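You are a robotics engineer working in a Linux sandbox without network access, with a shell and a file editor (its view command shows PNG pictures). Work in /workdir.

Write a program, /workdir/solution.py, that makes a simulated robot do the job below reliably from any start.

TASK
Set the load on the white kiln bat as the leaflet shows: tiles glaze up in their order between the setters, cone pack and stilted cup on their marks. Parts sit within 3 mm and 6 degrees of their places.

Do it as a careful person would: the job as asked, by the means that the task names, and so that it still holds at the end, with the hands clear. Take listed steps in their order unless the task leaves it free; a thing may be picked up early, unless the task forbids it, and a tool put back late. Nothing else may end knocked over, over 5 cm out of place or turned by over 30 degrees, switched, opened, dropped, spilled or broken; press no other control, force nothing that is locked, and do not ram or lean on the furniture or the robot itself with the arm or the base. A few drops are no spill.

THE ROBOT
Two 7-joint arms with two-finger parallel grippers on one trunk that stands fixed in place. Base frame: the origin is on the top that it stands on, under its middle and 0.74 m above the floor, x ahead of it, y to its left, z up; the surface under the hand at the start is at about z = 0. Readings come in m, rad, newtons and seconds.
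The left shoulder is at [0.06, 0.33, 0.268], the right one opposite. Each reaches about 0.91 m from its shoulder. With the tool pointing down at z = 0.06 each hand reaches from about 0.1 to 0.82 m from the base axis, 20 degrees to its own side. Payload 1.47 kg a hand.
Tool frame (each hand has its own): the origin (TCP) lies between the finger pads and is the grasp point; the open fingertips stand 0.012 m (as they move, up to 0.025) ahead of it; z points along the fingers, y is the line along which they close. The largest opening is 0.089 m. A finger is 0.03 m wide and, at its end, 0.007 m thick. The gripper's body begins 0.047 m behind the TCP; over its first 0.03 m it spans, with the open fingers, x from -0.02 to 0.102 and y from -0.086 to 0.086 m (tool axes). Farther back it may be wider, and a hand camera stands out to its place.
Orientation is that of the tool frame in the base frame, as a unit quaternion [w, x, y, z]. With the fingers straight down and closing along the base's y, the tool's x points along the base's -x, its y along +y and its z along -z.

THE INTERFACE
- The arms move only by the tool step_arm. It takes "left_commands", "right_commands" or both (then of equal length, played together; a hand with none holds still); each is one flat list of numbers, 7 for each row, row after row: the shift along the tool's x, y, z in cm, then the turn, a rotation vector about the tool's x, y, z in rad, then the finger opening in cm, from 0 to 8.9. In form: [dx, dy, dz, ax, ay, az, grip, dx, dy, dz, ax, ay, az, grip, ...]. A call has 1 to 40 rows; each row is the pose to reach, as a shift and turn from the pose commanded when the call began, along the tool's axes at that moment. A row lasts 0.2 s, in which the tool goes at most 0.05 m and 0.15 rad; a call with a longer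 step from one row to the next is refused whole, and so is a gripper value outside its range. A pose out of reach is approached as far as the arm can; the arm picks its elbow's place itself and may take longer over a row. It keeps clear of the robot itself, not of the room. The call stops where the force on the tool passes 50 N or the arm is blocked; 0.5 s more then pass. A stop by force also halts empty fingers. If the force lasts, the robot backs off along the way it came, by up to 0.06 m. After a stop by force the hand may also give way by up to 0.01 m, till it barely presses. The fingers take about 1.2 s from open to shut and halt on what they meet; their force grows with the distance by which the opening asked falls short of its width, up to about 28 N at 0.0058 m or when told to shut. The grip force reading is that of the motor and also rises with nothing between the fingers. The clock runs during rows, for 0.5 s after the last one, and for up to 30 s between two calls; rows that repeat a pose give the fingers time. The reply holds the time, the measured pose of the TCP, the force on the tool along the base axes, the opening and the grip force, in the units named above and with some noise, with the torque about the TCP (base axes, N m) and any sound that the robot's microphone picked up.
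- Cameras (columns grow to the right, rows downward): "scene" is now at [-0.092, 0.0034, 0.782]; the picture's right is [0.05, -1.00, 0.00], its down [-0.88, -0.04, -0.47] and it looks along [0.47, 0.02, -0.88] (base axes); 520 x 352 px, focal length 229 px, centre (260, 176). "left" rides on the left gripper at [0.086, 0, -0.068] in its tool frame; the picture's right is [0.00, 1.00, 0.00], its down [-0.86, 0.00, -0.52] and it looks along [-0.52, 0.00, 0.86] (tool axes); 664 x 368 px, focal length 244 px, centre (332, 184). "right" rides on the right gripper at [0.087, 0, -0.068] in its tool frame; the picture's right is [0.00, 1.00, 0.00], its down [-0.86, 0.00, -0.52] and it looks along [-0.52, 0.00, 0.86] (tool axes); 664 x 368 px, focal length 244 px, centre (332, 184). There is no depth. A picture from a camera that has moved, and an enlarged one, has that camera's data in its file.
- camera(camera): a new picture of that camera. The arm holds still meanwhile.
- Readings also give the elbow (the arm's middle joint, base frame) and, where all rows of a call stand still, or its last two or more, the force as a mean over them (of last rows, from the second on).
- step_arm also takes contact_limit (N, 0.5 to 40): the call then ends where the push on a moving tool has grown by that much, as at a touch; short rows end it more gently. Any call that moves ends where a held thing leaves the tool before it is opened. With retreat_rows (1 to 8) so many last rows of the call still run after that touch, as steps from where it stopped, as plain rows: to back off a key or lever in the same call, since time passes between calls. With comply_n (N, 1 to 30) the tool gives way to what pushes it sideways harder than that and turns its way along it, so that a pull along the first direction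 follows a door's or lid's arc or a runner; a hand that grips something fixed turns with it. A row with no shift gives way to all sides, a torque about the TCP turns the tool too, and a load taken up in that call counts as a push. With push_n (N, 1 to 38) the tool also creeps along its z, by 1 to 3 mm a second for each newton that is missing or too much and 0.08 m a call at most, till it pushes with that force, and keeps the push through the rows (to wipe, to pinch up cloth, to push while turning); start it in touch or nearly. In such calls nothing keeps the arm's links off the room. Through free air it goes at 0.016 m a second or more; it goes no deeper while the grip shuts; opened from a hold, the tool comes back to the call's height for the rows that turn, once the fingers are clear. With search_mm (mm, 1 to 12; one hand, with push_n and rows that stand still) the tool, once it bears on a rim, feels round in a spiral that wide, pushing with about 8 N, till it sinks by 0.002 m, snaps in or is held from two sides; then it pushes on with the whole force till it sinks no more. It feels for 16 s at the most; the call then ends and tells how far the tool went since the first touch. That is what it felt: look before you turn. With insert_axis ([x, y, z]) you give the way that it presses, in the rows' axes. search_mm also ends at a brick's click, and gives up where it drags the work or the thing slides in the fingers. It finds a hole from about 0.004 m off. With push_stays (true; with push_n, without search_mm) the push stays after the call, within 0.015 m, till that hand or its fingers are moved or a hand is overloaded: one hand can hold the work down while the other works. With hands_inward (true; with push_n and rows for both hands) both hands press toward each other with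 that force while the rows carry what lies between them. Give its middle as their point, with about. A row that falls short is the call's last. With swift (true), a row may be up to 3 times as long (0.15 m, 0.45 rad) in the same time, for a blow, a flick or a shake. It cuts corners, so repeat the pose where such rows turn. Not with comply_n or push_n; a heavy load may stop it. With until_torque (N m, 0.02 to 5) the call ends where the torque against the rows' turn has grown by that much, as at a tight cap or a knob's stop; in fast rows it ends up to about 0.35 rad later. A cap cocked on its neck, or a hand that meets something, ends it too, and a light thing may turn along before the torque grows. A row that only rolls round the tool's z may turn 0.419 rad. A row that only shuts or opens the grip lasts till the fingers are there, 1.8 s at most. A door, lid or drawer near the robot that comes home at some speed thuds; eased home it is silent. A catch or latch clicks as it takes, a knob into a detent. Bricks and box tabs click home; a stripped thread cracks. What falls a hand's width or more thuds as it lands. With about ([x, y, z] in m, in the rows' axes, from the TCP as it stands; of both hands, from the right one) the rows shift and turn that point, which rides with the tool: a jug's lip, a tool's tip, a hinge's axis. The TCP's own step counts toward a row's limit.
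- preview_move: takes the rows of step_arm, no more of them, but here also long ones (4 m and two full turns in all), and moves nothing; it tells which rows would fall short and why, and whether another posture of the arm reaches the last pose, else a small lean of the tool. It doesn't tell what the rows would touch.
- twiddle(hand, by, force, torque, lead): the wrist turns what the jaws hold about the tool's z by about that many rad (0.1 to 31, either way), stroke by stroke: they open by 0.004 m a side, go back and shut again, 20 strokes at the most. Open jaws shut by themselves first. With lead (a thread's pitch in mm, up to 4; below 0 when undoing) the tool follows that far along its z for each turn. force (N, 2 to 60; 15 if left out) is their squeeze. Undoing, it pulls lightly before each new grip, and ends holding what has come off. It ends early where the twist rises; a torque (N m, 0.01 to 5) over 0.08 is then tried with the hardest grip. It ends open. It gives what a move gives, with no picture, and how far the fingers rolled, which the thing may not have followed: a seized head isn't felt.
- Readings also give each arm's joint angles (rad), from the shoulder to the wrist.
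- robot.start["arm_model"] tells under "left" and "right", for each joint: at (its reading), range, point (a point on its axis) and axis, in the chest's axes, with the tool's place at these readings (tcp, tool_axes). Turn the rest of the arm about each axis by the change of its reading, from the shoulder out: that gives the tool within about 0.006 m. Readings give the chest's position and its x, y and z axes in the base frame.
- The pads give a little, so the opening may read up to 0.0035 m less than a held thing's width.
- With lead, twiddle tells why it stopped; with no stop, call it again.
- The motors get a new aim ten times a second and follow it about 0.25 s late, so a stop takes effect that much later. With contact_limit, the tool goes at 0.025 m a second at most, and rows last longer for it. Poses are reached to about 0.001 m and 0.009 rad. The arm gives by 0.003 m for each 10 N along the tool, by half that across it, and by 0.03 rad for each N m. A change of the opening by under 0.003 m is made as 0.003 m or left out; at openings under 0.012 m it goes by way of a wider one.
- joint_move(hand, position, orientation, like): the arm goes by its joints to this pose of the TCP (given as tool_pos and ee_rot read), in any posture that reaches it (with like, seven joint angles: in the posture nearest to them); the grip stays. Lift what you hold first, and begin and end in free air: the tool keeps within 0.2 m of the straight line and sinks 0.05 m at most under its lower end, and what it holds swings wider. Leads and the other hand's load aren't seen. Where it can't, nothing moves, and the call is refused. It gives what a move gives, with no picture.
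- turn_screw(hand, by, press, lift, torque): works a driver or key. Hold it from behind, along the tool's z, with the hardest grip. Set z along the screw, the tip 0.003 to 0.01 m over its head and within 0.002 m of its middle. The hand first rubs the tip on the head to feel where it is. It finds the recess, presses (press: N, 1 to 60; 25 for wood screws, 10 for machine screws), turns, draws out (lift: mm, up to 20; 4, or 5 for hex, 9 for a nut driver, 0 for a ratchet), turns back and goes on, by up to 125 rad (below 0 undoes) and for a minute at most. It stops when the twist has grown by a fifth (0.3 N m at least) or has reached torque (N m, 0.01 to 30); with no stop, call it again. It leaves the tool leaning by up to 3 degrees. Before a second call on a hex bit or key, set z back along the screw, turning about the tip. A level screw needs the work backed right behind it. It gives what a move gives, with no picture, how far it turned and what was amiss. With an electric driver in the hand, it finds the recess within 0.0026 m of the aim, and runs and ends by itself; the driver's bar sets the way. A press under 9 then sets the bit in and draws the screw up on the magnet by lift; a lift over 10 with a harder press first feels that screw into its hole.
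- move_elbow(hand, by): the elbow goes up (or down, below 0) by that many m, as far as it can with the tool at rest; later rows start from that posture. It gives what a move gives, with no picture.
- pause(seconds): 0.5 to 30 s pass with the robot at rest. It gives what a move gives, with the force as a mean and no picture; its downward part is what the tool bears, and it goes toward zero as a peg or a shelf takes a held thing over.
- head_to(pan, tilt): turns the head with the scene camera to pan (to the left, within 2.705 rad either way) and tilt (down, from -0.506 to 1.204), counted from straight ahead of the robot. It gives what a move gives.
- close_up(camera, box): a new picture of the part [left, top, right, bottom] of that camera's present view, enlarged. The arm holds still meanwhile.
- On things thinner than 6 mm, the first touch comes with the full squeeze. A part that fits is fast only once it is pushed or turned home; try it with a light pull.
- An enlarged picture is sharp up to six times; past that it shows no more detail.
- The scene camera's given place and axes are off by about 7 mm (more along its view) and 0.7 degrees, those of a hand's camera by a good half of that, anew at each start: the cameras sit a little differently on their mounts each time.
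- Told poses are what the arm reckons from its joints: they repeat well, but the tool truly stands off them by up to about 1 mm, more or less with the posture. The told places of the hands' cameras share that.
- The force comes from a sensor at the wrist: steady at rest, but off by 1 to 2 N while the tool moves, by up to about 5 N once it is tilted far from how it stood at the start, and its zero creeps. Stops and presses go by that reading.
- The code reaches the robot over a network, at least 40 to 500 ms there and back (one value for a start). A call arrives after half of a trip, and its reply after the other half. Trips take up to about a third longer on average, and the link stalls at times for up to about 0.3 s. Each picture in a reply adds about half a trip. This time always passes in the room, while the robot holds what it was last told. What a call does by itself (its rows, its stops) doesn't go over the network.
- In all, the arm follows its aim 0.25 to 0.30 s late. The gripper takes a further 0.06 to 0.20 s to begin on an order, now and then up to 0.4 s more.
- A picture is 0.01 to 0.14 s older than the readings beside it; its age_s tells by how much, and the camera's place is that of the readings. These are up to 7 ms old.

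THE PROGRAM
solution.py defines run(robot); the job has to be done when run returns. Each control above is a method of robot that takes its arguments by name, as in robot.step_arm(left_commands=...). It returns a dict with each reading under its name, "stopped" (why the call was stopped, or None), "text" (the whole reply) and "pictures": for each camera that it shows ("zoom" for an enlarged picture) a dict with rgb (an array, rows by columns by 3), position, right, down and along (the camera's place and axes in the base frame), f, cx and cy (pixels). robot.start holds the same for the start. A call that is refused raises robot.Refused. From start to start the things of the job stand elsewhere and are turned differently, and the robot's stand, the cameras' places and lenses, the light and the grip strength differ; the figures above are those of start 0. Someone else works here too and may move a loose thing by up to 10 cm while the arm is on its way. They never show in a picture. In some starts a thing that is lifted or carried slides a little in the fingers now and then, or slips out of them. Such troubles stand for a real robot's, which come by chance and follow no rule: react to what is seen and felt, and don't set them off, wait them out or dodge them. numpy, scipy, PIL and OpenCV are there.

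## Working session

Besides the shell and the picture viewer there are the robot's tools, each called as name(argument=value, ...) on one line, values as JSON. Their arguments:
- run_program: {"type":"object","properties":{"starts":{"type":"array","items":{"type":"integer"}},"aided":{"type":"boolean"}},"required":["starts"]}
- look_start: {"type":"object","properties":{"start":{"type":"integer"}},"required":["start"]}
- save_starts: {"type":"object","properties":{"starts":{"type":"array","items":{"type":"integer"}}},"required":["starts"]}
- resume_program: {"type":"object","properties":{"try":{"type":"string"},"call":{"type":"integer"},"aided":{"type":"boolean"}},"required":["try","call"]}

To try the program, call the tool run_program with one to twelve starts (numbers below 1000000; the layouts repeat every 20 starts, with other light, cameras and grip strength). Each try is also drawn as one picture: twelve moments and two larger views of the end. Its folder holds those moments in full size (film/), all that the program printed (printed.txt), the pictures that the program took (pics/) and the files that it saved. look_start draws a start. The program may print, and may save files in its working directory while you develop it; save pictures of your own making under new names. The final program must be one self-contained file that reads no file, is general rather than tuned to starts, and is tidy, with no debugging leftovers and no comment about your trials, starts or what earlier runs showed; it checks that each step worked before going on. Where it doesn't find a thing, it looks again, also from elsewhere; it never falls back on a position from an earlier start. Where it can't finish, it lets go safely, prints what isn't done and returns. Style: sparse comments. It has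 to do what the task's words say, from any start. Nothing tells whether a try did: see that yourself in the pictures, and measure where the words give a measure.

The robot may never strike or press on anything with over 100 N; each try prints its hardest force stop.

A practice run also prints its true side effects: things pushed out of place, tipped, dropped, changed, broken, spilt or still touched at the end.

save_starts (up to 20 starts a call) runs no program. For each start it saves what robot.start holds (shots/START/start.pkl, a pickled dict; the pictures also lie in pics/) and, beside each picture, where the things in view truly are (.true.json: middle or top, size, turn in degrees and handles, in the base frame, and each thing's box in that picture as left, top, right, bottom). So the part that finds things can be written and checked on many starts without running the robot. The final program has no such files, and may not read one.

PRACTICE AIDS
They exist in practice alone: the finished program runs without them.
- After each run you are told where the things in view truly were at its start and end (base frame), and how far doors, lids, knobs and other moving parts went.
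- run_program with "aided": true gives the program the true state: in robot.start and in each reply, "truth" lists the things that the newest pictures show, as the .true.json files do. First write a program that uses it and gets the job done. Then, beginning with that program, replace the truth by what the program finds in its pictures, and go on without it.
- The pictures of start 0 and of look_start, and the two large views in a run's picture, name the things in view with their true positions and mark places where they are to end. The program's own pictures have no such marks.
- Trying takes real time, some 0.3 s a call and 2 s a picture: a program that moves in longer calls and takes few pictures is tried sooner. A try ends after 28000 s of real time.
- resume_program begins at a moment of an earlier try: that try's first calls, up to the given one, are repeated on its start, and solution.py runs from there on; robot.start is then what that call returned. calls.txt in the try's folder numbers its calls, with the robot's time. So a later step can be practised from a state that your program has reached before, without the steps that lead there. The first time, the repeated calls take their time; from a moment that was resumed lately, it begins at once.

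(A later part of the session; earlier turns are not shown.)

run_program(starts=[0,14,17,18], aided=true)

```text
start 0: the program ran to its end; ended at 432 s after 192 calls; force stops 0; side effects: none; picture: runs/008_start0/film.png
truly, at the start (base frame, m): test kiln bat middle [0.257, 0.033, 0.022], turned -92.0 degrees; blue unfired tile middle [0.393, -0.091, 0.026], turned -92.0 degrees; tile setter middle [0.248, 0.274, 0.035], turned -88.0 degrees; yellow unfired tile middle [0.395, -0.011, 0.026], turned -92.0 degrees; tile setter middle [0.389, 0.292, 0.035], turned -177.0 degrees; green unfired tile middle [0.4, 0.149, 0.026], turned -92.0 degrees; tile setter middle [0.234, -0.206, 0.035], turned -87.0 degrees; pink unfired tile middle [0.398, 0.069, 0.026], turned -92.0 degrees; witness cone pack middle [0.401, -0.176, 0.041], turned -92.0 degrees; three point stilt middle [0.332, -0.174, 0.02], turned -92.0 degrees; teal unfired cup middle [0.375, -0.26, 0.036], turned -92.0 degrees; kiln load ware board middle [0.309, 0.032, 0.01], turned -92.0 degrees; kiln load leaflet middle [0.581, 0.011, 0.133], turned -89.0 degrees; teal t-shirt middle [0.268, -0.465, 0.035], its own corners (two of the hem, then the upper outer ends) [[0.188, -0.459, 0.002], [0.267, -0.439, 0.001], [0.286, -0.563, 0.001], [0.208, -0.392, 0.003]], the middle of its top edge [0.361, -0.517, 0.002], 18% lying open
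truly, at the end (base frame, m): test kiln bat middle [0.257, 0.033, 0.022], turned -92.0 degrees; blue unfired tile middle [0.258, 0.087, 0.034], turned -92.0 degrees; tile setter middle [0.258, 0.088, 0.045], turned -92.0 degrees; yellow unfired tile middle [0.258, 0.088, 0.07], turned -92.0 degrees; tile setter middle [0.259, 0.088, 0.081], turned 88.0 degrees; green unfired tile middle [0.259, 0.089, 0.106], turned -91.0 degrees; tile setter middle [0.258, 0.088, 0.117], turned -92.0 degrees; pink unfired tile middle [0.257, 0.088, 0.142], turned -92.0 degrees; witness cone pack middle [0.292, -0.037, 0.057], turned -92.0 degrees; three point stilt middle [0.235, -0.034, 0.036], turned -91.0 degrees; teal unfired cup middle [0.231, -0.035, 0.067], turned -94.0 degrees; blue towel middle [0.327, 0.491, 0.019], its own corners [[0.384, 0.573, 0.001], [0.434, 0.426, 0.002], [0.338, 0.416, 0.029], [0.213, 0.531, 0.001]], 25% lying open; teal t-shirt middle [0.268, -0.465, 0.035], its own corners (two of the hem, then the upper outer ends) [[0.188, -0.459, 0.002], [0.267, -0.439, 0.001], [0.286, -0.563, 0.001], [0.208, -0.392, 0.003]], the middle of its top edge [0.361, -0.517, 0.002], 18% lying open; folded teal t-shirt middle [0.105, -0.718, 0.031], turned -89.0 degrees; folded teal t-shirt middle [0.113, -0.713, 0.01], turned -91.0 degrees
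The load is set.
calls 192 sim 432s real 350s

start 14: the program ran to its end; ended at 517 s after 208 calls; force stops 0; side effects: none; picture: runs/008_start14/film.png
truly, at the start (base frame, m): test kiln bat middle [0.282, 0.135, 0.022], turned 116.0 degrees; blue unfired tile middle [0.439, 0.011, 0.026], turned -89.0 degrees; tile setter middle [0.277, 0.368, 0.035], turned -85.0 degrees; yellow unfired tile middle [0.438, 0.091, 0.026], turned -89.0 degrees; tile setter middle [0.398, 0.423, 0.035], turned 79.0 degrees; green unfired tile middle [0.435, 0.251, 0.026], turned -89.0 degrees; tile setter middle [0.286, -0.112, 0.035], turned -84.0 degrees; pink unfired tile middle [0.437, 0.171, 0.026], turned -89.0 degrees; witness cone pack middle [0.451, -0.074, 0.041], turned -89.0 degrees; three point stilt middle [0.382, -0.075, 0.02], turned -89.0 degrees; teal unfired cup middle [0.429, -0.159, 0.036], turned -89.0 degrees; kiln load leaflet middle [0.631, 0.131, 0.133], turned -86.0 degrees; kiln load ware board middle [0.349, 0.129, 0.01], turned -89.0 degrees
truly, at the end (base frame, m): test kiln bat middle [0.282, 0.135, 0.022], turned 116.0 degrees; blue unfired tile middle [0.307, 0.085, 0.034], turned -64.0 degrees; tile setter middle [0.306, 0.085, 0.081], turned -64.0 degrees; yellow unfired tile middle [0.306, 0.085, 0.07], turned -63.0 degrees; tile setter middle [0.307, 0.085, 0.117], turned 116.0 degrees; green unfired tile middle [0.306, 0.086, 0.106], turned -64.0 degrees; tile setter middle [0.306, 0.086, 0.045], turned -64.0 degrees; pink unfired tile middle [0.307, 0.086, 0.142], turned -64.0 degrees; witness cone pack middle [0.219, 0.181, 0.057], turned 116.0 degrees; three point stilt middle [0.277, 0.205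, 0.036], turned -124.0 degrees; teal unfired cup middle [0.274, 0.208, 0.067], turned -77.0 degrees; blue towel middle [0.377, 0.591, 0.019], its own corners [[0.434, 0.673, 0.001], [0.484, 0.526, 0.002], [0.388, 0.516, 0.029], [0.263, 0.631, 0.001]], 25% lying open; folded teal t-shirt middle [0.155, -0.618, 0.031], turned -89.0 degrees; teal t-shirt middle [0.318, -0.365, 0.035], its own corners (two of the hem, then the upper outer ends) [[0.238, -0.359, 0.002], [0.317, -0.339, 0.001], [0.336, -0.463, 0.001], [0.258, -0.291, 0.003]], the middle of its top edge [0.411, -0.417, 0.002], 18% lying open; folded teal t-shirt middle [0.164, -0.613, 0.01], turned -91.0 degrees
stilt: it sits 2.0 mm and 0.0 degrees off
The load is set.
calls 208 sim 516s real 412s

start 17: the program ran to its end; ended at 371 s after 198 calls; force stops 0; side effects: none; picture: runs/008_start17/film.png
truly, at the start (base frame, m): test kiln bat middle [0.25, 0.015, 0.022], turned -91.0 degrees; blue unfired tile middle [0.387, -0.108, 0.026], turned -91.0 degrees; tile setter middle [0.238, 0.255, 0.035], turned -87.0 degrees; yellow unfired tile middle [0.389, -0.028, 0.026], turned -91.0 degrees; tile setter middle [0.38, 0.304, 0.035], turned 20.0 degrees; green unfired tile middle [0.392, 0.132, 0.026], turned -91.0 degrees; tile setter middle [0.229, -0.225, 0.035], turned -86.0 degrees; pink unfired tile middle [0.39, 0.052, 0.026], turned -91.0 degrees; witness cone pack middle [0.393, -0.175, 0.041], turned -5.0 degrees; three point stilt middle [0.327, -0.192, 0.02], turned -91.0 degrees; teal unfired cup middle [0.388, -0.286, 0.036], turned 44.0 degrees; kiln load leaflet middle [0.554, -0.002, 0.133], turned -91.0 degrees; kiln load ware board middle [0.302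, 0.014, 0.01], turned -91.0 degrees; teal t-shirt middle [0.268, -0.465, 0.035], its own corners (two of the hem, then the upper outer ends) [[0.188, -0.459, 0.002], [0.267, -0.439, 0.001], [0.286, -0.563, 0.001], [0.208, -0.391, 0.003]], the middle of its top edge [0.361, -0.517, 0.002], 18% lying open; blue towel middle [0.327, 0.491, 0.019], its own corners [[0.384, 0.573, 0.001], [0.434, 0.426, 0.002], [0.338, 0.416, 0.029], [0.213, 0.531, 0.001]], 25% lying open
truly, at the end (base frame, m): test kiln bat middle [0.25, 0.015, 0.022], turned -91.0 degrees; tile setter middle [0.251, 0.07, 0.045], turned -91.0 degrees; yellow unfired tile middle [0.25, 0.07, 0.07], turned -91.0 degrees; tile setter middle [0.251, 0.069, 0.081], turned -91.0 degrees; green unfired tile middle [0.251, 0.069, 0.106], turned -92.0 degrees; tile setter middle [0.251, 0.069, 0.117], turned -92.0 degrees; pink unfired tile middle [0.251, 0.07, 0.142], turned -91.0 degrees; witness cone pack middle [0.284, -0.055, 0.057], turned -91.0 degrees; three point stilt middle [0.228, -0.053, 0.036], turned -91.0 degrees; teal unfired cup middle [0.224, -0.053, 0.067], turned 46.0 degrees; blue towel middle [0.327, 0.491, 0.019], its own corners [[0.384, 0.573, 0.001], [0.434, 0.426, 0.002], [0.338, 0.416, 0.029], [0.213, 0.531, 0.001]], 25% lying open; teal t-shirt middle [0.268, -0.465, 0.035], its own corners (two of the hem, then the upper outer ends) [[0.188, -0.459, 0.002], [0.267, -0.439, 0.001], [0.286, -0.563, 0.001], [0.208, -0.391, 0.003]], the middle of its top edge [0.361, -0.517, 0.002], 18% lying open; folded teal t-shirt middle [0.105, -0.718, 0.031], turned -89.0 degrees; folded teal t-shirt middle [0.114, -0.713, 0.01], turned -91.0 degrees
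The load is set.
calls 198 sim 370s real 319s

start 18: the program ran to its end; ended at 543 s after 258 calls; force stops 0; side effects: none; picture: runs/008_start18/film.png
truly, at the start (base frame, m): test kiln bat middle [0.233, 0.12, 0.022], turned -88.0 degrees; blue unfired tile middle [0.377, 0.005, 0.026], turned -88.0 degrees; tile setter middle [0.208, 0.359, 0.035], turned -84.0 degrees; yellow unfired tile middle [0.374, 0.085, 0.026], turned -88.0 degrees; tile setter middle [0.338, 0.414, 0.035], turned 27.0 degrees; green unfired tile middle [0.368, 0.245, 0.026], turned -88.0 degrees; tile setter middle [0.225, -0.121, 0.035], turned -83.0 degrees; pink unfired tile middle [0.371, 0.165, 0.026], turned -88.0 degrees; witness cone pack middle [0.39, -0.08, 0.041], turned -88.0 degrees; three point stilt middle [0.321, -0.082, 0.02], turned -88.0 degrees; teal unfired cup middle [0.382, -0.166, 0.036], turned -82.0 degrees; kiln load leaflet middle [0.576, 0.212, 0.133], turned -88.0 degrees; blue towel middle [0.327, 0.591, 0.019], its own corners [[0.384, 0.673, 0.001], [0.434, 0.526, 0.002], [0.338, 0.516, 0.029], [0.213, 0.631, 0.001]], 25% lying open; kiln load ware board middle [0.285, 0.122, 0.01], turned -88.0 degrees
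truly, at the end (base frame, m): test kiln bat middle [0.233, 0.12, 0.022], turned -88.0 degrees; blue unfired tile middle [0.23, 0.175, 0.034], turned 2.0 degrees; tile setter middle [0.231, 0.174, 0.045], turned 92.0 degrees; yellow unfired tile middle [0.23, 0.174, 0.07], turned -88.0 degrees; tile setter middle [0.23, 0.175, 0.081], turned -88.0 degrees; green unfired tile middle [0.23, 0.176, 0.106], turned -88.0 degrees; tile setter middle [0.229, 0.175, 0.117], turned -88.0 degrees; pink unfired tile middle [0.23, 0.174, 0.142], turned -88.0 degrees; witness cone pack middle [0.27, 0.053, 0.057], turned -87.0 degrees; three point stilt middle [0.216, 0.051, 0.036], turned -88.0 degrees; teal unfired cup middle [0.211, 0.05, 0.067], turned -80.0 degrees; blue towel middle [0.327, 0.591, 0.019], its own corners [[0.384, 0.673, 0.001], [0.434, 0.526, 0.002], [0.338, 0.516, 0.029], [0.213, 0.631, 0.001]], 25% lying open; teal t-shirt middle [0.268, -0.365, 0.035], its own corners (two of the hem, then the upper outer ends) [[0.188, -0.359, 0.002], [0.267, -0.339, 0.001], [0.286, -0.463, 0.001], [0.208, -0.292, 0.003]], the middle of its top edge [0.361, -0.417, 0.002], 18% lying open; folded teal t-shirt middle [0.105, -0.618, 0.031], turned -89.0 degrees; folded teal t-shirt middle [0.113, -0.613, 0.01], turned -91.0 degrees
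blue tile: it slipped out of the fingers
blue tile: it is not where it was
blue tile: it is not where it was
setter: the right arm stopped: fell short
setter: the right arm stopped: fell short
setter: the right arm stopped: fell short
setter: the left arm stopped: fell short
The load is set.
calls 258 sim 543s real 427s
```

View /workdir/runs/008_start18/film.png

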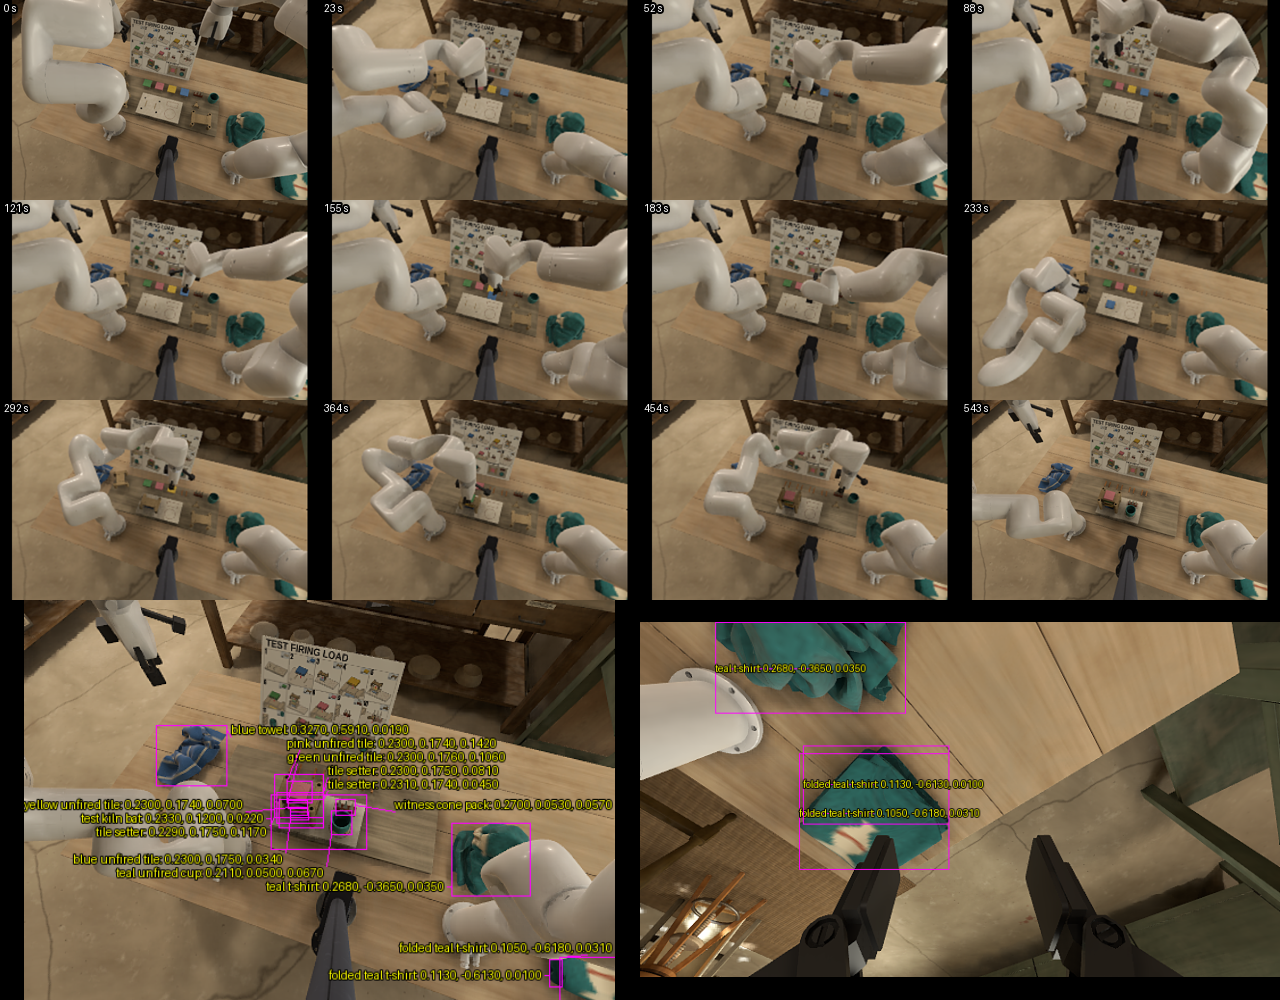

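```bash
cd /workdir; sed -n '/attempt blue/,/attempt yellow/p' runs/008_start18/log.txt | cut -c1-250 | head -130
```

```text
[ 37  110.6] > attempt blue tile step
[ 37  110.6]   > approach blue tile(382.6,6.0,12.0 y2.1 t0.0) (230.3,175.0,28.0 y-87.9 t0.0)
[ 38  114.7]     l 14r->(350.5,574.7,320.0 y-51.6 t0.0) lag[-0.5, -0.3, -0.4, 0.0, 0.0, 0.0] gap88.8 F[0.0, -0.1, 0.1]   
[ 39  121.4]     r 30r->(382.6,6.0,96.6 y92.1 t0.0) lag[0.3, -0.0, -0.5, 0.0, -0.2, 0.3] gap66.0 F[-0.6, 0.5, 0.2]   [1.1, 0.2, -0.3, 2.2, 0.1, 0.7, -0.8]
[ 40  121.4]     < refresh  blue tile(376.7,5.5,20.0 y2.5 t0.0)+6 yellow tile(373.6,85.1,20.0 y2.1 t0.0)+6 
[ 41  121.4]     < measure  blue tile(376.6,5.6,20.0 y2.2 t0.0)q1.00,1.00,1.00,0.51,0.48 TRUE[377, 5, 26] y-88.0 t0 
[ 41  121.4]   < approach plan(right c0.0 G(0.0,0.0,24.6 y0.0 t0.0) o[66. 66.] 90->180)  
[ 42  126.8]     r 18r->(376.6,5.6,44.6 y92.2 t0.0) lag[-0.0, 0.6, 0.0, 0.0, -0.2, -0.1] gap66.0 F[-0.5, 0.4, 0.7] {'contact_limit': 5}  [1.1, 0.3, -0.2, 2.3, 0.1, 0.6, -0.9]
[ 43  129.1]     r 2r->(376.6,5.6,44.6 y92.2 t0.0) lag[-0.0, 0.6, -0.1, 0.1, -0.2, -0.1] gap50.0 F[-0.6, 0.2, 1.0]   
[ 45  131.2]     r 6r->(376.6,5.6,64.6 y92.2 t0.0) lag[-0.0, 0.8, -0.2, 0.0, -0.2, -0.1] gap50.0 F[-0.4, 0.3, 0.2]   
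[ 45  131.2]   < pick  q0.94,0.95 grip[0.8, -0.1, -0.1, -0.1, -0.2, 0.2] bias[0.7, -0.0, 0.5, -0.0, -0.9, -0.0] 
[ 46  134.0]   r 21r->(230.3,174.4,87.7 y92.0 t0.3) lag[-80.8, 82.6, 10.0, -0.1, -0.1, -0.3] gap42.4 F[-0.4, 0.2, 0.3]  STOP stopped in row 12 (right hand): the held thing left the tool; the commanded pose is now th [1.2, 0.3, -0.2, 2.1, 0.1, 0.7, -0
[ 46  134.0] ! attempt Mishap('it slipped out of the fingers')
[ 46  134.0] > recover
[ 47  135.5]   r 2r->(315.6,96.4,77.9 y92.0 t0.3) lag[-0.1, 0.2, 0.1, -0.1, -0.1, -0.3] gap56.4 F[-0.2, 0.2, 0.4]   
[ 48  137.8]   r 8r->(315.6,96.4,137.9 y92.0 t0.3) lag[0.0, -0.2, -0.3, -0.1, 0.1, -0.3] gap56.4 F[-0.5, 0.0, 0.3]   
[ 48  137.8] > hunt (315.6,97.0,53.2 y92.4 t0.1)
[ 49  143.6]   r 25r->(290.4,113.2,170.0 y-32.6 t0.0) lag[-0.4, 0.5, 0.4, -0.1, 0.1, -0.2] gap56.4 F[-0.3, 0.4, 0.6]   [1.3, 0.2, -0.3, 2.0, 0.0, 1.0, 1.6]
[ 50  143.6] < hunt  [setter(225.1,-119.7,18.0 y97.1 t0.0) yellow tile(373.6,85.1,20.0 y2.1 t0.0) green tile(368.5,245.8,20.0 y2.4 t0.0) pink tile(371.3,165.8,20.0 y2.2 t0.0) cone pack(390.2,-78.3,12.0 y-87.2 t0.0) stilt(316.9,-80.6,12.0 y29.9 t0.0) 
[ 50  143.6] > attempt blue tile step
[ 50  143.6]   > approach blue tile(324.9,69.3,12.0 y-1.0 t0.0) (230.3,175.0,28.0 y-87.9 t0.0)
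[ 51  147.1]     r 11r->(324.9,69.3,96.6 y-1.0 t0.0) lag[-0.0, -0.4, -0.2, -0.1, 0.1, -0.2] gap66.4 F[-0.5, 0.5, 0.5]   
[ 53  147.1]     ! measure Mishap('it is not where it was')
[ 53  147.1]   ! approach Mishap('it is not where it was')
[ 53  147.1] ! attempt Mishap('it is not where it was')
[ 53  147.1] > recover
[ 54  149.8]   r 2r->(324.9,69.3,96.6 y-1.0 t0.0) lag[-0.1, -0.4, -0.3, -0.1, 0.1, -0.2] gap80.4 F[-0.5, 0.5, 0.6]   
[ 55  152.3]   r 9r->(324.9,69.3,156.6 y-1.0 t0.0) lag[-0.0, 0.0, -0.2, -0.1, 0.1, -0.2] gap80.4 F[-0.6, 0.1, 0.6]   
[ 55  152.3] > hunt (324.9,69.3,12.0 y-1.0 t0.0)
[ 56  155.2]   r 11r->(300.4,86.6,170.0 y-35.2 t0.0) lag[-0.3, 0.8, 0.4, -0.1, 0.1, -0.2] gap80.4 F[-0.5, 0.3, 0.5]   
[ 57  155.2] < hunt  [setter(225.1,-119.7,18.0 y97.1 t0.0) yellow tile(373.6,85.1,20.0 y2.1 t0.0) green tile(368.5,245.8,20.0 y2.4 t0.0) pink tile(371.3,165.8,20.0 y2.2 t0.0) cone pack(390.2,-78.3,12.0 y-87.2 t0.0) stilt(316.9,-80.6,12.0 y29.9 t0.0) 
[ 57  155.2] > attempt blue tile step
[ 57  155.2]   > approach blue tile(322.1,71.1,0.0 y92.4 t0.0) (230.3,175.0,28.0 y-87.9 t0.0)
[ 58  158.7]     r 11r->(322.1,71.1,84.6 y2.4 t0.0) lag[-0.4, 0.6, 0.3, -0.1, 0.2, -0.1] gap66.4 F[-0.6, 0.2, 0.5]   
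[ 60  158.7]     ! measure Mishap('it is not where it was')
[ 60  158.7]   ! approach Mishap('it is not where it was')
[ 60  158.7] ! attempt Mishap('it is not where it was')
[ 60  158.7] > recover
[ 61  161.4]   r 2r->(322.1,71.1,84.6 y2.4 t0.0) lag[-0.4, 0.5, 0.1, -0.0, 0.2, -0.1] gap80.4 F[-0.7, 0.3, 0.6]   
[ 62  163.7]   r 8r->(322.1,71.1,144.6 y2.4 t0.0) lag[-0.1, 0.2, -0.3, -0.0, 0.2, -0.1] gap80.4 F[-0.7, 0.2, 0.8]   
[ 62  163.7] > hunt (322.1,71.1,0.0 y92.4 t0.0)
[ 63  166.5]   r 11r->(297.5,88.2,170.0 y-34.8 t0.0) lag[-0.3, 0.4, 0.2, 0.1, 0.3, -0.2] gap80.4 F[-0.6, 0.4, 0.3]   
[ 64  166.5] < hunt  [setter(225.1,-119.7,18.0 y97.1 t0.0) yellow tile(373.6,85.1,20.0 y2.1 t0.0) green tile(368.5,245.8,20.0 y2.4 t0.0) pink tile(371.3,165.8,20.0 y2.2 t0.0) cone pack(390.2,-78.3,12.0 y-87.2 t0.0) stilt(316.9,-80.6,12.0 y29.9 t0.0) 
[ 64  166.5] > attempt blue tile step
[ 64  166.5]   > approach blue tile(324.0,70.6,12.0 y2.4 t0.0) (230.3,175.0,28.0 y-87.9 t0.0)
[ 65  170.1]     r 11r->(324.0,70.6,96.6 y2.4 t0.0) lag[0.0, -0.3, -0.1, -0.3, 0.1, -0.3] gap66.4 F[-0.5, 0.4, 0.5]   
[ 67  170.1]     < measure  blue tile(330.5,71.0,22.3 y2.1 t25.5)q1.00,0.39,0.37,0.39,0.31 TRUE[327, 70, 28] y-88.0 t26 
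[ 68  173.8]     r 10r->(319.9,70.6,104.5 y2.1 t25.5) lag[-0.4, 0.2, 0.2, 0.2, 0.0, -0.3] gap66.4 F[-1.0, 0.5, 1.0]   
[ 70  173.8]     < measure  blue tile(329.9,70.9,23.1 y2.2 t26.1)q0.99,0.43,0.42,0.36 TRUE[327, 70, 28] y-88.0 t26 
[ 70  173.8]   < approach plan(right c0.8 G(0.0,0.0,24.6 y0.0 t0.0) o[66. 66.] 0->180)  cpu1.2
[ 71  178.7]     r 17r->(319.1,70.6,45.2 y2.2 t26.1) lag[0.1, 0.2, -0.4, 0.1, 0.1, -0.4] gap66.4 F[-1.1, 0.7, 1.4] {'contact_limit': 5}  [1.5, 0.3, -0.5, 2.4, -0.8, 0.4, 1.8]
[ 72  180.9]     r 2r->(319.1,70.6,45.2 y2.2 t26.1) lag[0.1, 0.1, -0.4, 0.3, 0.2, -0.4] gap50.0 F[-1.4, 0.1, 3.8]   
[ 74  183.0]     r 6r->(319.1,70.6,65.2 y2.2 t26.1) lag[-0.6, -0.2, 0.0, 0.1, 0.1, -0.4] gap50.0 F[-0.9, 0.9, 0.8]   
[ 74  183.0]   < pick  q1.00,1.00 grip[-0.7, 0.4, -1.4, 0.1, 0.8, -0.1] bias[0.0, 0.0, 0.0, -0.0, -0.0, -0.0] 
[ 75  188.5]   r 24r->(230.6,175.4,89.1 y92.2 t0.8) lag[0.1, -1.3, 0.4, 0.0, -0.1, -0.4] gap50.0 F[-0.5, 0.1, 0.3]   [1.1, 0.4, 0.2, 2.0, -0.1, 0.8, -0.3]
[ 76  188.5]   < regauge  q0.97,0.91 free[0.6, -0.7, -0.1, 0.0, 0.2, 0.1] used[0.0, -0.7, -0.4, 0.0, 0.0, 0.1](229.7,175.0,62.2 y92.6 t0.1) TRUE[230, 175, 69] y2.0 t1 
[ 77  188.5]     < sight_bat (232.6,120.0,28.0 y-87.9 t0.0) q0.98 
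[ 77  188.5]   < sight_place (230.6,175.0,28.0 y-87.9 t0.0) q0.98 
[ 78  191.3]     r 8r->(230.2,175.3,66.5 y92.1 t0.8) lag[-0.6, -0.7, 0.3, 0.0, -0.1, -0.3] gap50.0 F[-0.6, 0.5, 0.2] {'contact_limit': 4}  
[ 79  193.8]     r 12r->(230.2,175.3,48.5 y92.1 t0.8) lag[-0.1, -0.9, -5.5, 0.0, -0.1, -0.5] gap50.0 F[-0.4, 0.5, 0.8] {'contact_limit': 3} STOP stopped in row 9 (right hand): the force on the tool changed by as much as was asked; the  [1.1, 0.4, 0.2
[ 79  193.8]   < lower -0.0005  
[ 80  195.2]   r 2r->(229.3,175.1,54.0 y92.1 t0.8) lag[-0.1, -0.0, 0.1, 0.0, -0.1, -0.3] gap66.0 F[-0.7, 0.3, 0.6]   
[ 81  197.5]   r 8r->(229.3,175.1,114.0 y92.1 t0.8) lag[0.0, -0.6, -0.1, 0.0, 0.1, -0.5] gap66.0 F[-0.6, 0.5, 0.6]   
[ 82  197.5]     < sight_bat (232.4,120.6,28.0 y-87.9 t0.0) q0.98 
[ 83  197.5]     < measure  blue tile(229.4,176.1,28.0 y92.5 t0.0)q1.00,1.00,0.51,1.00 TRUE[230, 175, 34] y2.0 t0 
[ 83  197.5]   < inspect  SEAT blue tile(-55.6,-0.9,0.0 y-179.6 t0.0) err 1.1mm 0.4deg 
[ 83  197.5] > attempt setter step
[ 83  197.5]   > approach setter(207.8,359.6,18.0 y96.2 t0.0) (230.3,175.5,28.0 y-87.9 t0.0)
[ 84  200.6]     r 12r->(208.4,354.0,122.7 y96.2 t14.3) lag[-67.9, 4.1, -14.7, -0.2, -5.4, 1.4] gap66.0 F[-0.6, 0.2, 0.5]  STOP fell short [1.1, 0.6, 0.2, 1.6, -0.1, 0.8, -0.3]
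[ 84  200.6]   ! approach Mishap('the right arm stopped: fell short')
[ 84  200.6] ! attempt Mishap('the right arm stopped: fell short')
[ 84  200.6] > recover
[ 85  202.2]   r 9r->(219.9,285.4,180.1 y94.7 t8.9) lag[-4.7, 0.1, 25.0, -0.0, -0.0, 0.1] gap66.0 F[-0.1, 0.4, 0.4]  STOP fell short [1.1, 0.5, 0.3, 1.6, -0.1, 0.9, -0.3]
[ 85  202.2] > attempt setter step
[ 85  202.2]   > approach setter(207.8,359.6,18.0 y96.2 t0.0) (230.3,175.5,28.0 y-87.9 t0.0)
[ 86  203.8]     r 38r->(208.4,354.0,122.7 y-83.8 t14.3) lag[56.1, -4.1, -46.6, -9.2, 3.0, -170.0] gap66.0 F[-0.5, 0.2, 0.5]  STOP fell short [1.1, 0.5, 0.2, 1.6, -0.1, 0.9, -0.1]
[ 86  203.8]   ! approach Mishap('the right arm stopped: fell short')
[ 86  203.8] ! attempt Mishap('the right arm stopped: fell short')
[ 86  203.8] > recover
[ 87  204.7]   r 8r->(219.6,289.0,213.9 y86.3 t8.1) lag[-8.5, -0.1, 59.5, 0.0, -0.0, 0.0] gap66.0 F[-0.6, 0.3, 0.5]  STOP fell short [1.1, 0.5, 0.2, 1.6, -0.1, 0.9, -0.1]
[ 87  204.7] > attempt setter step
[ 87  204.7]   > approach setter(207.8,359.6,18.0 y96.2 t0.0) (230.3,175.5,28.0 y-87.9 t0.0)
[ 88  207.5]     r 8r->(208.4,354.0,122.7 y96.2 t14.3) lag[-0.7, 0.2, -0.4, -0.1, -0.2, 0.4] gap66.0 F[-0.1, 0.5, 0.6]   
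[ 90  207.5]     < measure  setter(207.5,359.4,18.0 y96.2 t0.0)q1.00,1.00,1.00 TRUE[208, 359, 35] y-84.0 t0 
[ 90  207.5]   < approach plan(right c10.2 G(-5.6,0.0,44.7 y0.0 t14.3) o[66. 66.] 0->180)  
[ 91  209.9]     r 18r->(208.1,353.8,62.7 y96.2 t14.3) lag[13.1, 0.5, -53.3, -0.1, -0.2, 0.3] gap66.0 F[-0.1, 0.2, 0.3] {'contact_limit': 5} STOP fell short [1.0, 0.8, 0.5, 1.4, -0.4, 0.8, -0.1]
[ 91  209.9]   ! pick Mishap('the right arm stopped: fell short')
[ 91  209.9] ! attempt Mishap('the right arm stopped: fell short')
[ 91  209.9] > recover
[ 92  211.8]   r 8r->(208.7,353.4,177.6 y96.2 t14.3) lag[-1.6, -0.2, 6.2, -0.1, -0.2, 0.3] gap66.0 F[-0.4, 0.3, 0.3]   
[ 92  211.8] > attempt setter step
[ 92  211.8]   > approach setter(207.5,359.4,18.0 y96.2 t0.0) (230.3,175.5,28.0 y-87.9 t0.0)
[ 94  224.2]     r 55r->(350.5,-574.9,320.0 y51.6 t0.0) lag[0.1, -0.7, -0.4, 0.1, 0.0, -0.0] gap66.0 F[-0.4, 0.2, 0.5]   [-0.6, -0.3, -0.1, 2.1, -0.0, 1.4, -1.6]
[ 95  228.3]     l 17r->(206.9,365.0,122.7 y-83.8 t14.3) lag[-0.2, 0.3, -0.2, 0.1, -0.1, -0.0] gap66.0 F[-0.8, 0.2, 0.0]   [-0.5, -1.2, -0.1, 3.1, 0.2, 1.3, -2.1]
[ 97  228.3]     < measure  setter(207.2,359.0,18.0 y96.0 t0.0)q1.00,1.00,1.00 TRUE[208, 359, 35] y-84.0 t0 
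[ 97  228.3]   < approach plan(left c14.4 G(-5.6,0.0,44.7 y0.0 t14.3) o[66. 66.] 180->180)  
[ 98  233.4]     l 17r->(206.6,364.6,62.7 y-84.0 t14.3) lag[-0.5, -0.3, 0.1, -0.0, -0.2, 0.2] gap66.0 F[-0.2, 0.3, -0.3] {'contact_limit': 5}  [0.2, -1.8, -1.4, 3.2, -1.2, 1.7, -1.2]
[ 99  235.7]     l 2r->(206.6,364.6,62.7 y-84.0 t14.3) lag[-0.7, -0.3, -0.0, 0.1, -0.2, 0.3] gap50.0 F[0.2, 0.2, -0.3]   
[101  237.8]     l 6r->(206.6,364.6,82.7 y-84.0 t14.3) lag[-0.2, 0.3, -0.5, 0.1, -0.2, 0.3] gap50.0 F[-0.6, 0.1, -2.5]   
[101  237.8]   < pick  q0.98,0.98 grip[0.5, -1.0, 0.2, -0.2, -0.2, 0.2] bias[-0.1, 0.0, -0.2, 0.0, 0.1, -0.0] 
[102  239.7]   l 33r->(229.7,169.7,107.5 y91.9 t14.1) lag[174.4, -5.6, 65.2, -39.6, -0.1, 155.5] gap50.0 F[-0.6, 0.1, -2.5]  STOP fell short [0.3, -2.0, -1.4, 3.2, -1.1, 1.9, -0.8]
[102  239.7] ! attempt Mishap('the left arm stopped: fell short')
[102  239.7] > recover
[103  242.0]   l 8r->(206.8,365.3,77.5 y-84.3 t14.1) lag[-0.1, 0.3, -0.4, 0.0, -0.0, -0.2] gap50.0 F[-0.5, 0.5, -2.0]   
[104  243.3]     l 3r->(206.8,365.3,74.5 y-84.3 t14.1) lag[0.1, -0.2, -0.5, 0.0, 0.0, -0.1] gap50.0 F[-0.4, 0.0, -2.2] {'contact_limit': 4}  
[105  245.3]     l 12r->(206.8,365.3,56.5 y-84.3 t14.1) lag[2.7, 0.1, -10.7, -0.1, 0.1, -0.1] gap50.0 F[-0.3, 0.4, -2.0] {'contact_limit': 3} STOP stopped in row 7 (left hand): the force on the tool changed by as much as was asked; the c [0.2, -1.8, 
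[105  245.3]   < lower 0.0050  
[106  246.8]   l 2r->(206.7,365.3,67.5 y-84.3 t14.1) lag[0.1, 0.1, 0.0, -0.1, 0.1, -0.1] gap61.6 F[-0.4, 0.1, 0.1]   
[107  249.1]   l 8r->(206.7,365.3,127.5 y-84.3 t14.1) lag[0.4, -0.8, 0.3, 0.0, -0.2, -0.2] gap61.6 F[-0.2, 0.5, -0.2]   
[108  251.6]   l 9r->(206.7,365.3,187.5 y-84.3 t14.1) lag[1.0, 0.0, 0.2, 0.0, -0.2, -0.2] gap61.6 F[-0.5, 0.4, -0.1]   
[108  251.6] > attempt setter step
[108  251.6]   > approach setter(206.4,359.3,23.0 y-84.0 t0.1) (230.3,175.5,28.0 y-87.9 t0.0)
[110  260.8]     l 39r->(205.9,365.0,127.7 y96.0 t14.4) lag[-0.5, -0.2, -0.0, 0.0, 0.1, 0.1] gap65.6 F[-0.5, 0.3, 0.1]   [-0.4, -1.2, -0.2, 3.1, 0.0, 1.3, 1.2]
[112  260.8]     < measure  setter(206.7,358.7,18.0 y-84.1 t0.0)q1.00,0.26,1.00 TRUE[207, 359, 35] y-84.0 t0 
[112  260.8]   < approach plan(left c14.0 G(5.6,0.0,44.7 y0.0 t14.3) o[66. 66.] 180->0)  
[113  266.6]     l 19r->(206.2,364.3,62.7 y95.9 t14.3) lag[-0.4, 0.4, -0.4, -0.1, 0.0, 0.0] gap65.6 F[-0.1, 0.3, -0.4] {'contact_limit': 5}  [0.2, -1.8, -1.5, 3.2, -1.2, 1.8, 1.9]
[114  268.3]     l 2r->(206.2,364.3,62.7 y95.9 t14.3) lag[-0.4, 0.3, -0.4, -0.1, 0.0, 0.0] gap50.0 F[-0.4, -0.1, 0.0]   
[116  270.4]     l 6r->(206.2,364.3,82.7 y95.9 t14.3) lag[0.0, -0.1, -0.5, -0.1, 0.0, 0.0] gap50.0 F[-0.6, 0.1, -1.9]   
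[116  270.4]   < pick  q0.73,0.99 grip[-0.3, 0.6, -0.5, 0.1, 0.0, 0.1] bias[-0.7, 0.1, -0.5, -0.0, 0.1, 0.1] 
[118  278.8]   l 35r->(230.0,169.6,108.2 y-88.0 t14.3) lag[0.5, -0.5, -0.0, 0.1, -0.1, -0.2] gap50.0 F[0.0, -0.1, -1.7]   [2.2, -1.4, -1.2, 2.7, -1.1, 1.8, 0.3]
[119  278.8]   < regauge  q0.97,0.78 free[-0.2, -1.2, -0.1, -0.0, -0.1, -0.2] used[0.0, -1.1, 0.1, 0.0, 0.0, -0.3](229.9,175.2,63.1 y-88.0 t0.2) TRUE[230, 174, 79] y92.0 t0 
[120  278.8]     < sight_bat (231.8,120.0,28.0 y-88.0 t0.0) q0.91 
[120  278.8]   < sight_place (229.9,174.9,28.0 y-88.0 t0.0) q0.91 
[121  281.7]     l 8r->(230.6,169.1,85.1 y-87.8 t14.3) lag[0.3, -0.2, 0.8, 0.2, -0.2, -0.1] gap50.0 F[-0.1, -0.4, -1.6] {'contact_limit': 4}  
[122  284.2]     l 13r->(230.6,169.1,67.1 y-87.8 t14.3) lag[-2.1, -0.5, -6.1, 0.2, -0.2, -0.1] gap50.0 F[-0.2, -0.6, -1.6] {'contact_limit': 3} STOP stopped in row 9 (left hand): the force on the tool changed by as much as was asked; the c [2.2, -1.5
[122  284.2]   < lower 0.0004  
[123  285.7]   l 2r->(231.1,169.6,73.5 y-87.8 t14.3) lag[0.0, -0.1, -0.0, 0.2, -0.2, -0.1] gap65.6 F[0.0, -0.6, 0.4]   
[124  288.1]   l 9r->(231.1,169.6,133.5 y-87.8 t14.3) lag[0.9, 0.2, -0.0, 0.2, -0.2, -0.1] gap65.6 F[0.1, -0.4, 0.7]   
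[125  288.1]     < sight_bat (231.7,119.7,28.0 y-88.0 t0.0) q1.00 
[126  288.1]     < measure  setter(230.4,174.6,28.0 y-87.8 t0.0)q1.00,0.98,0.30 TRUE[231, 174, 45] y92.0 t0 
```

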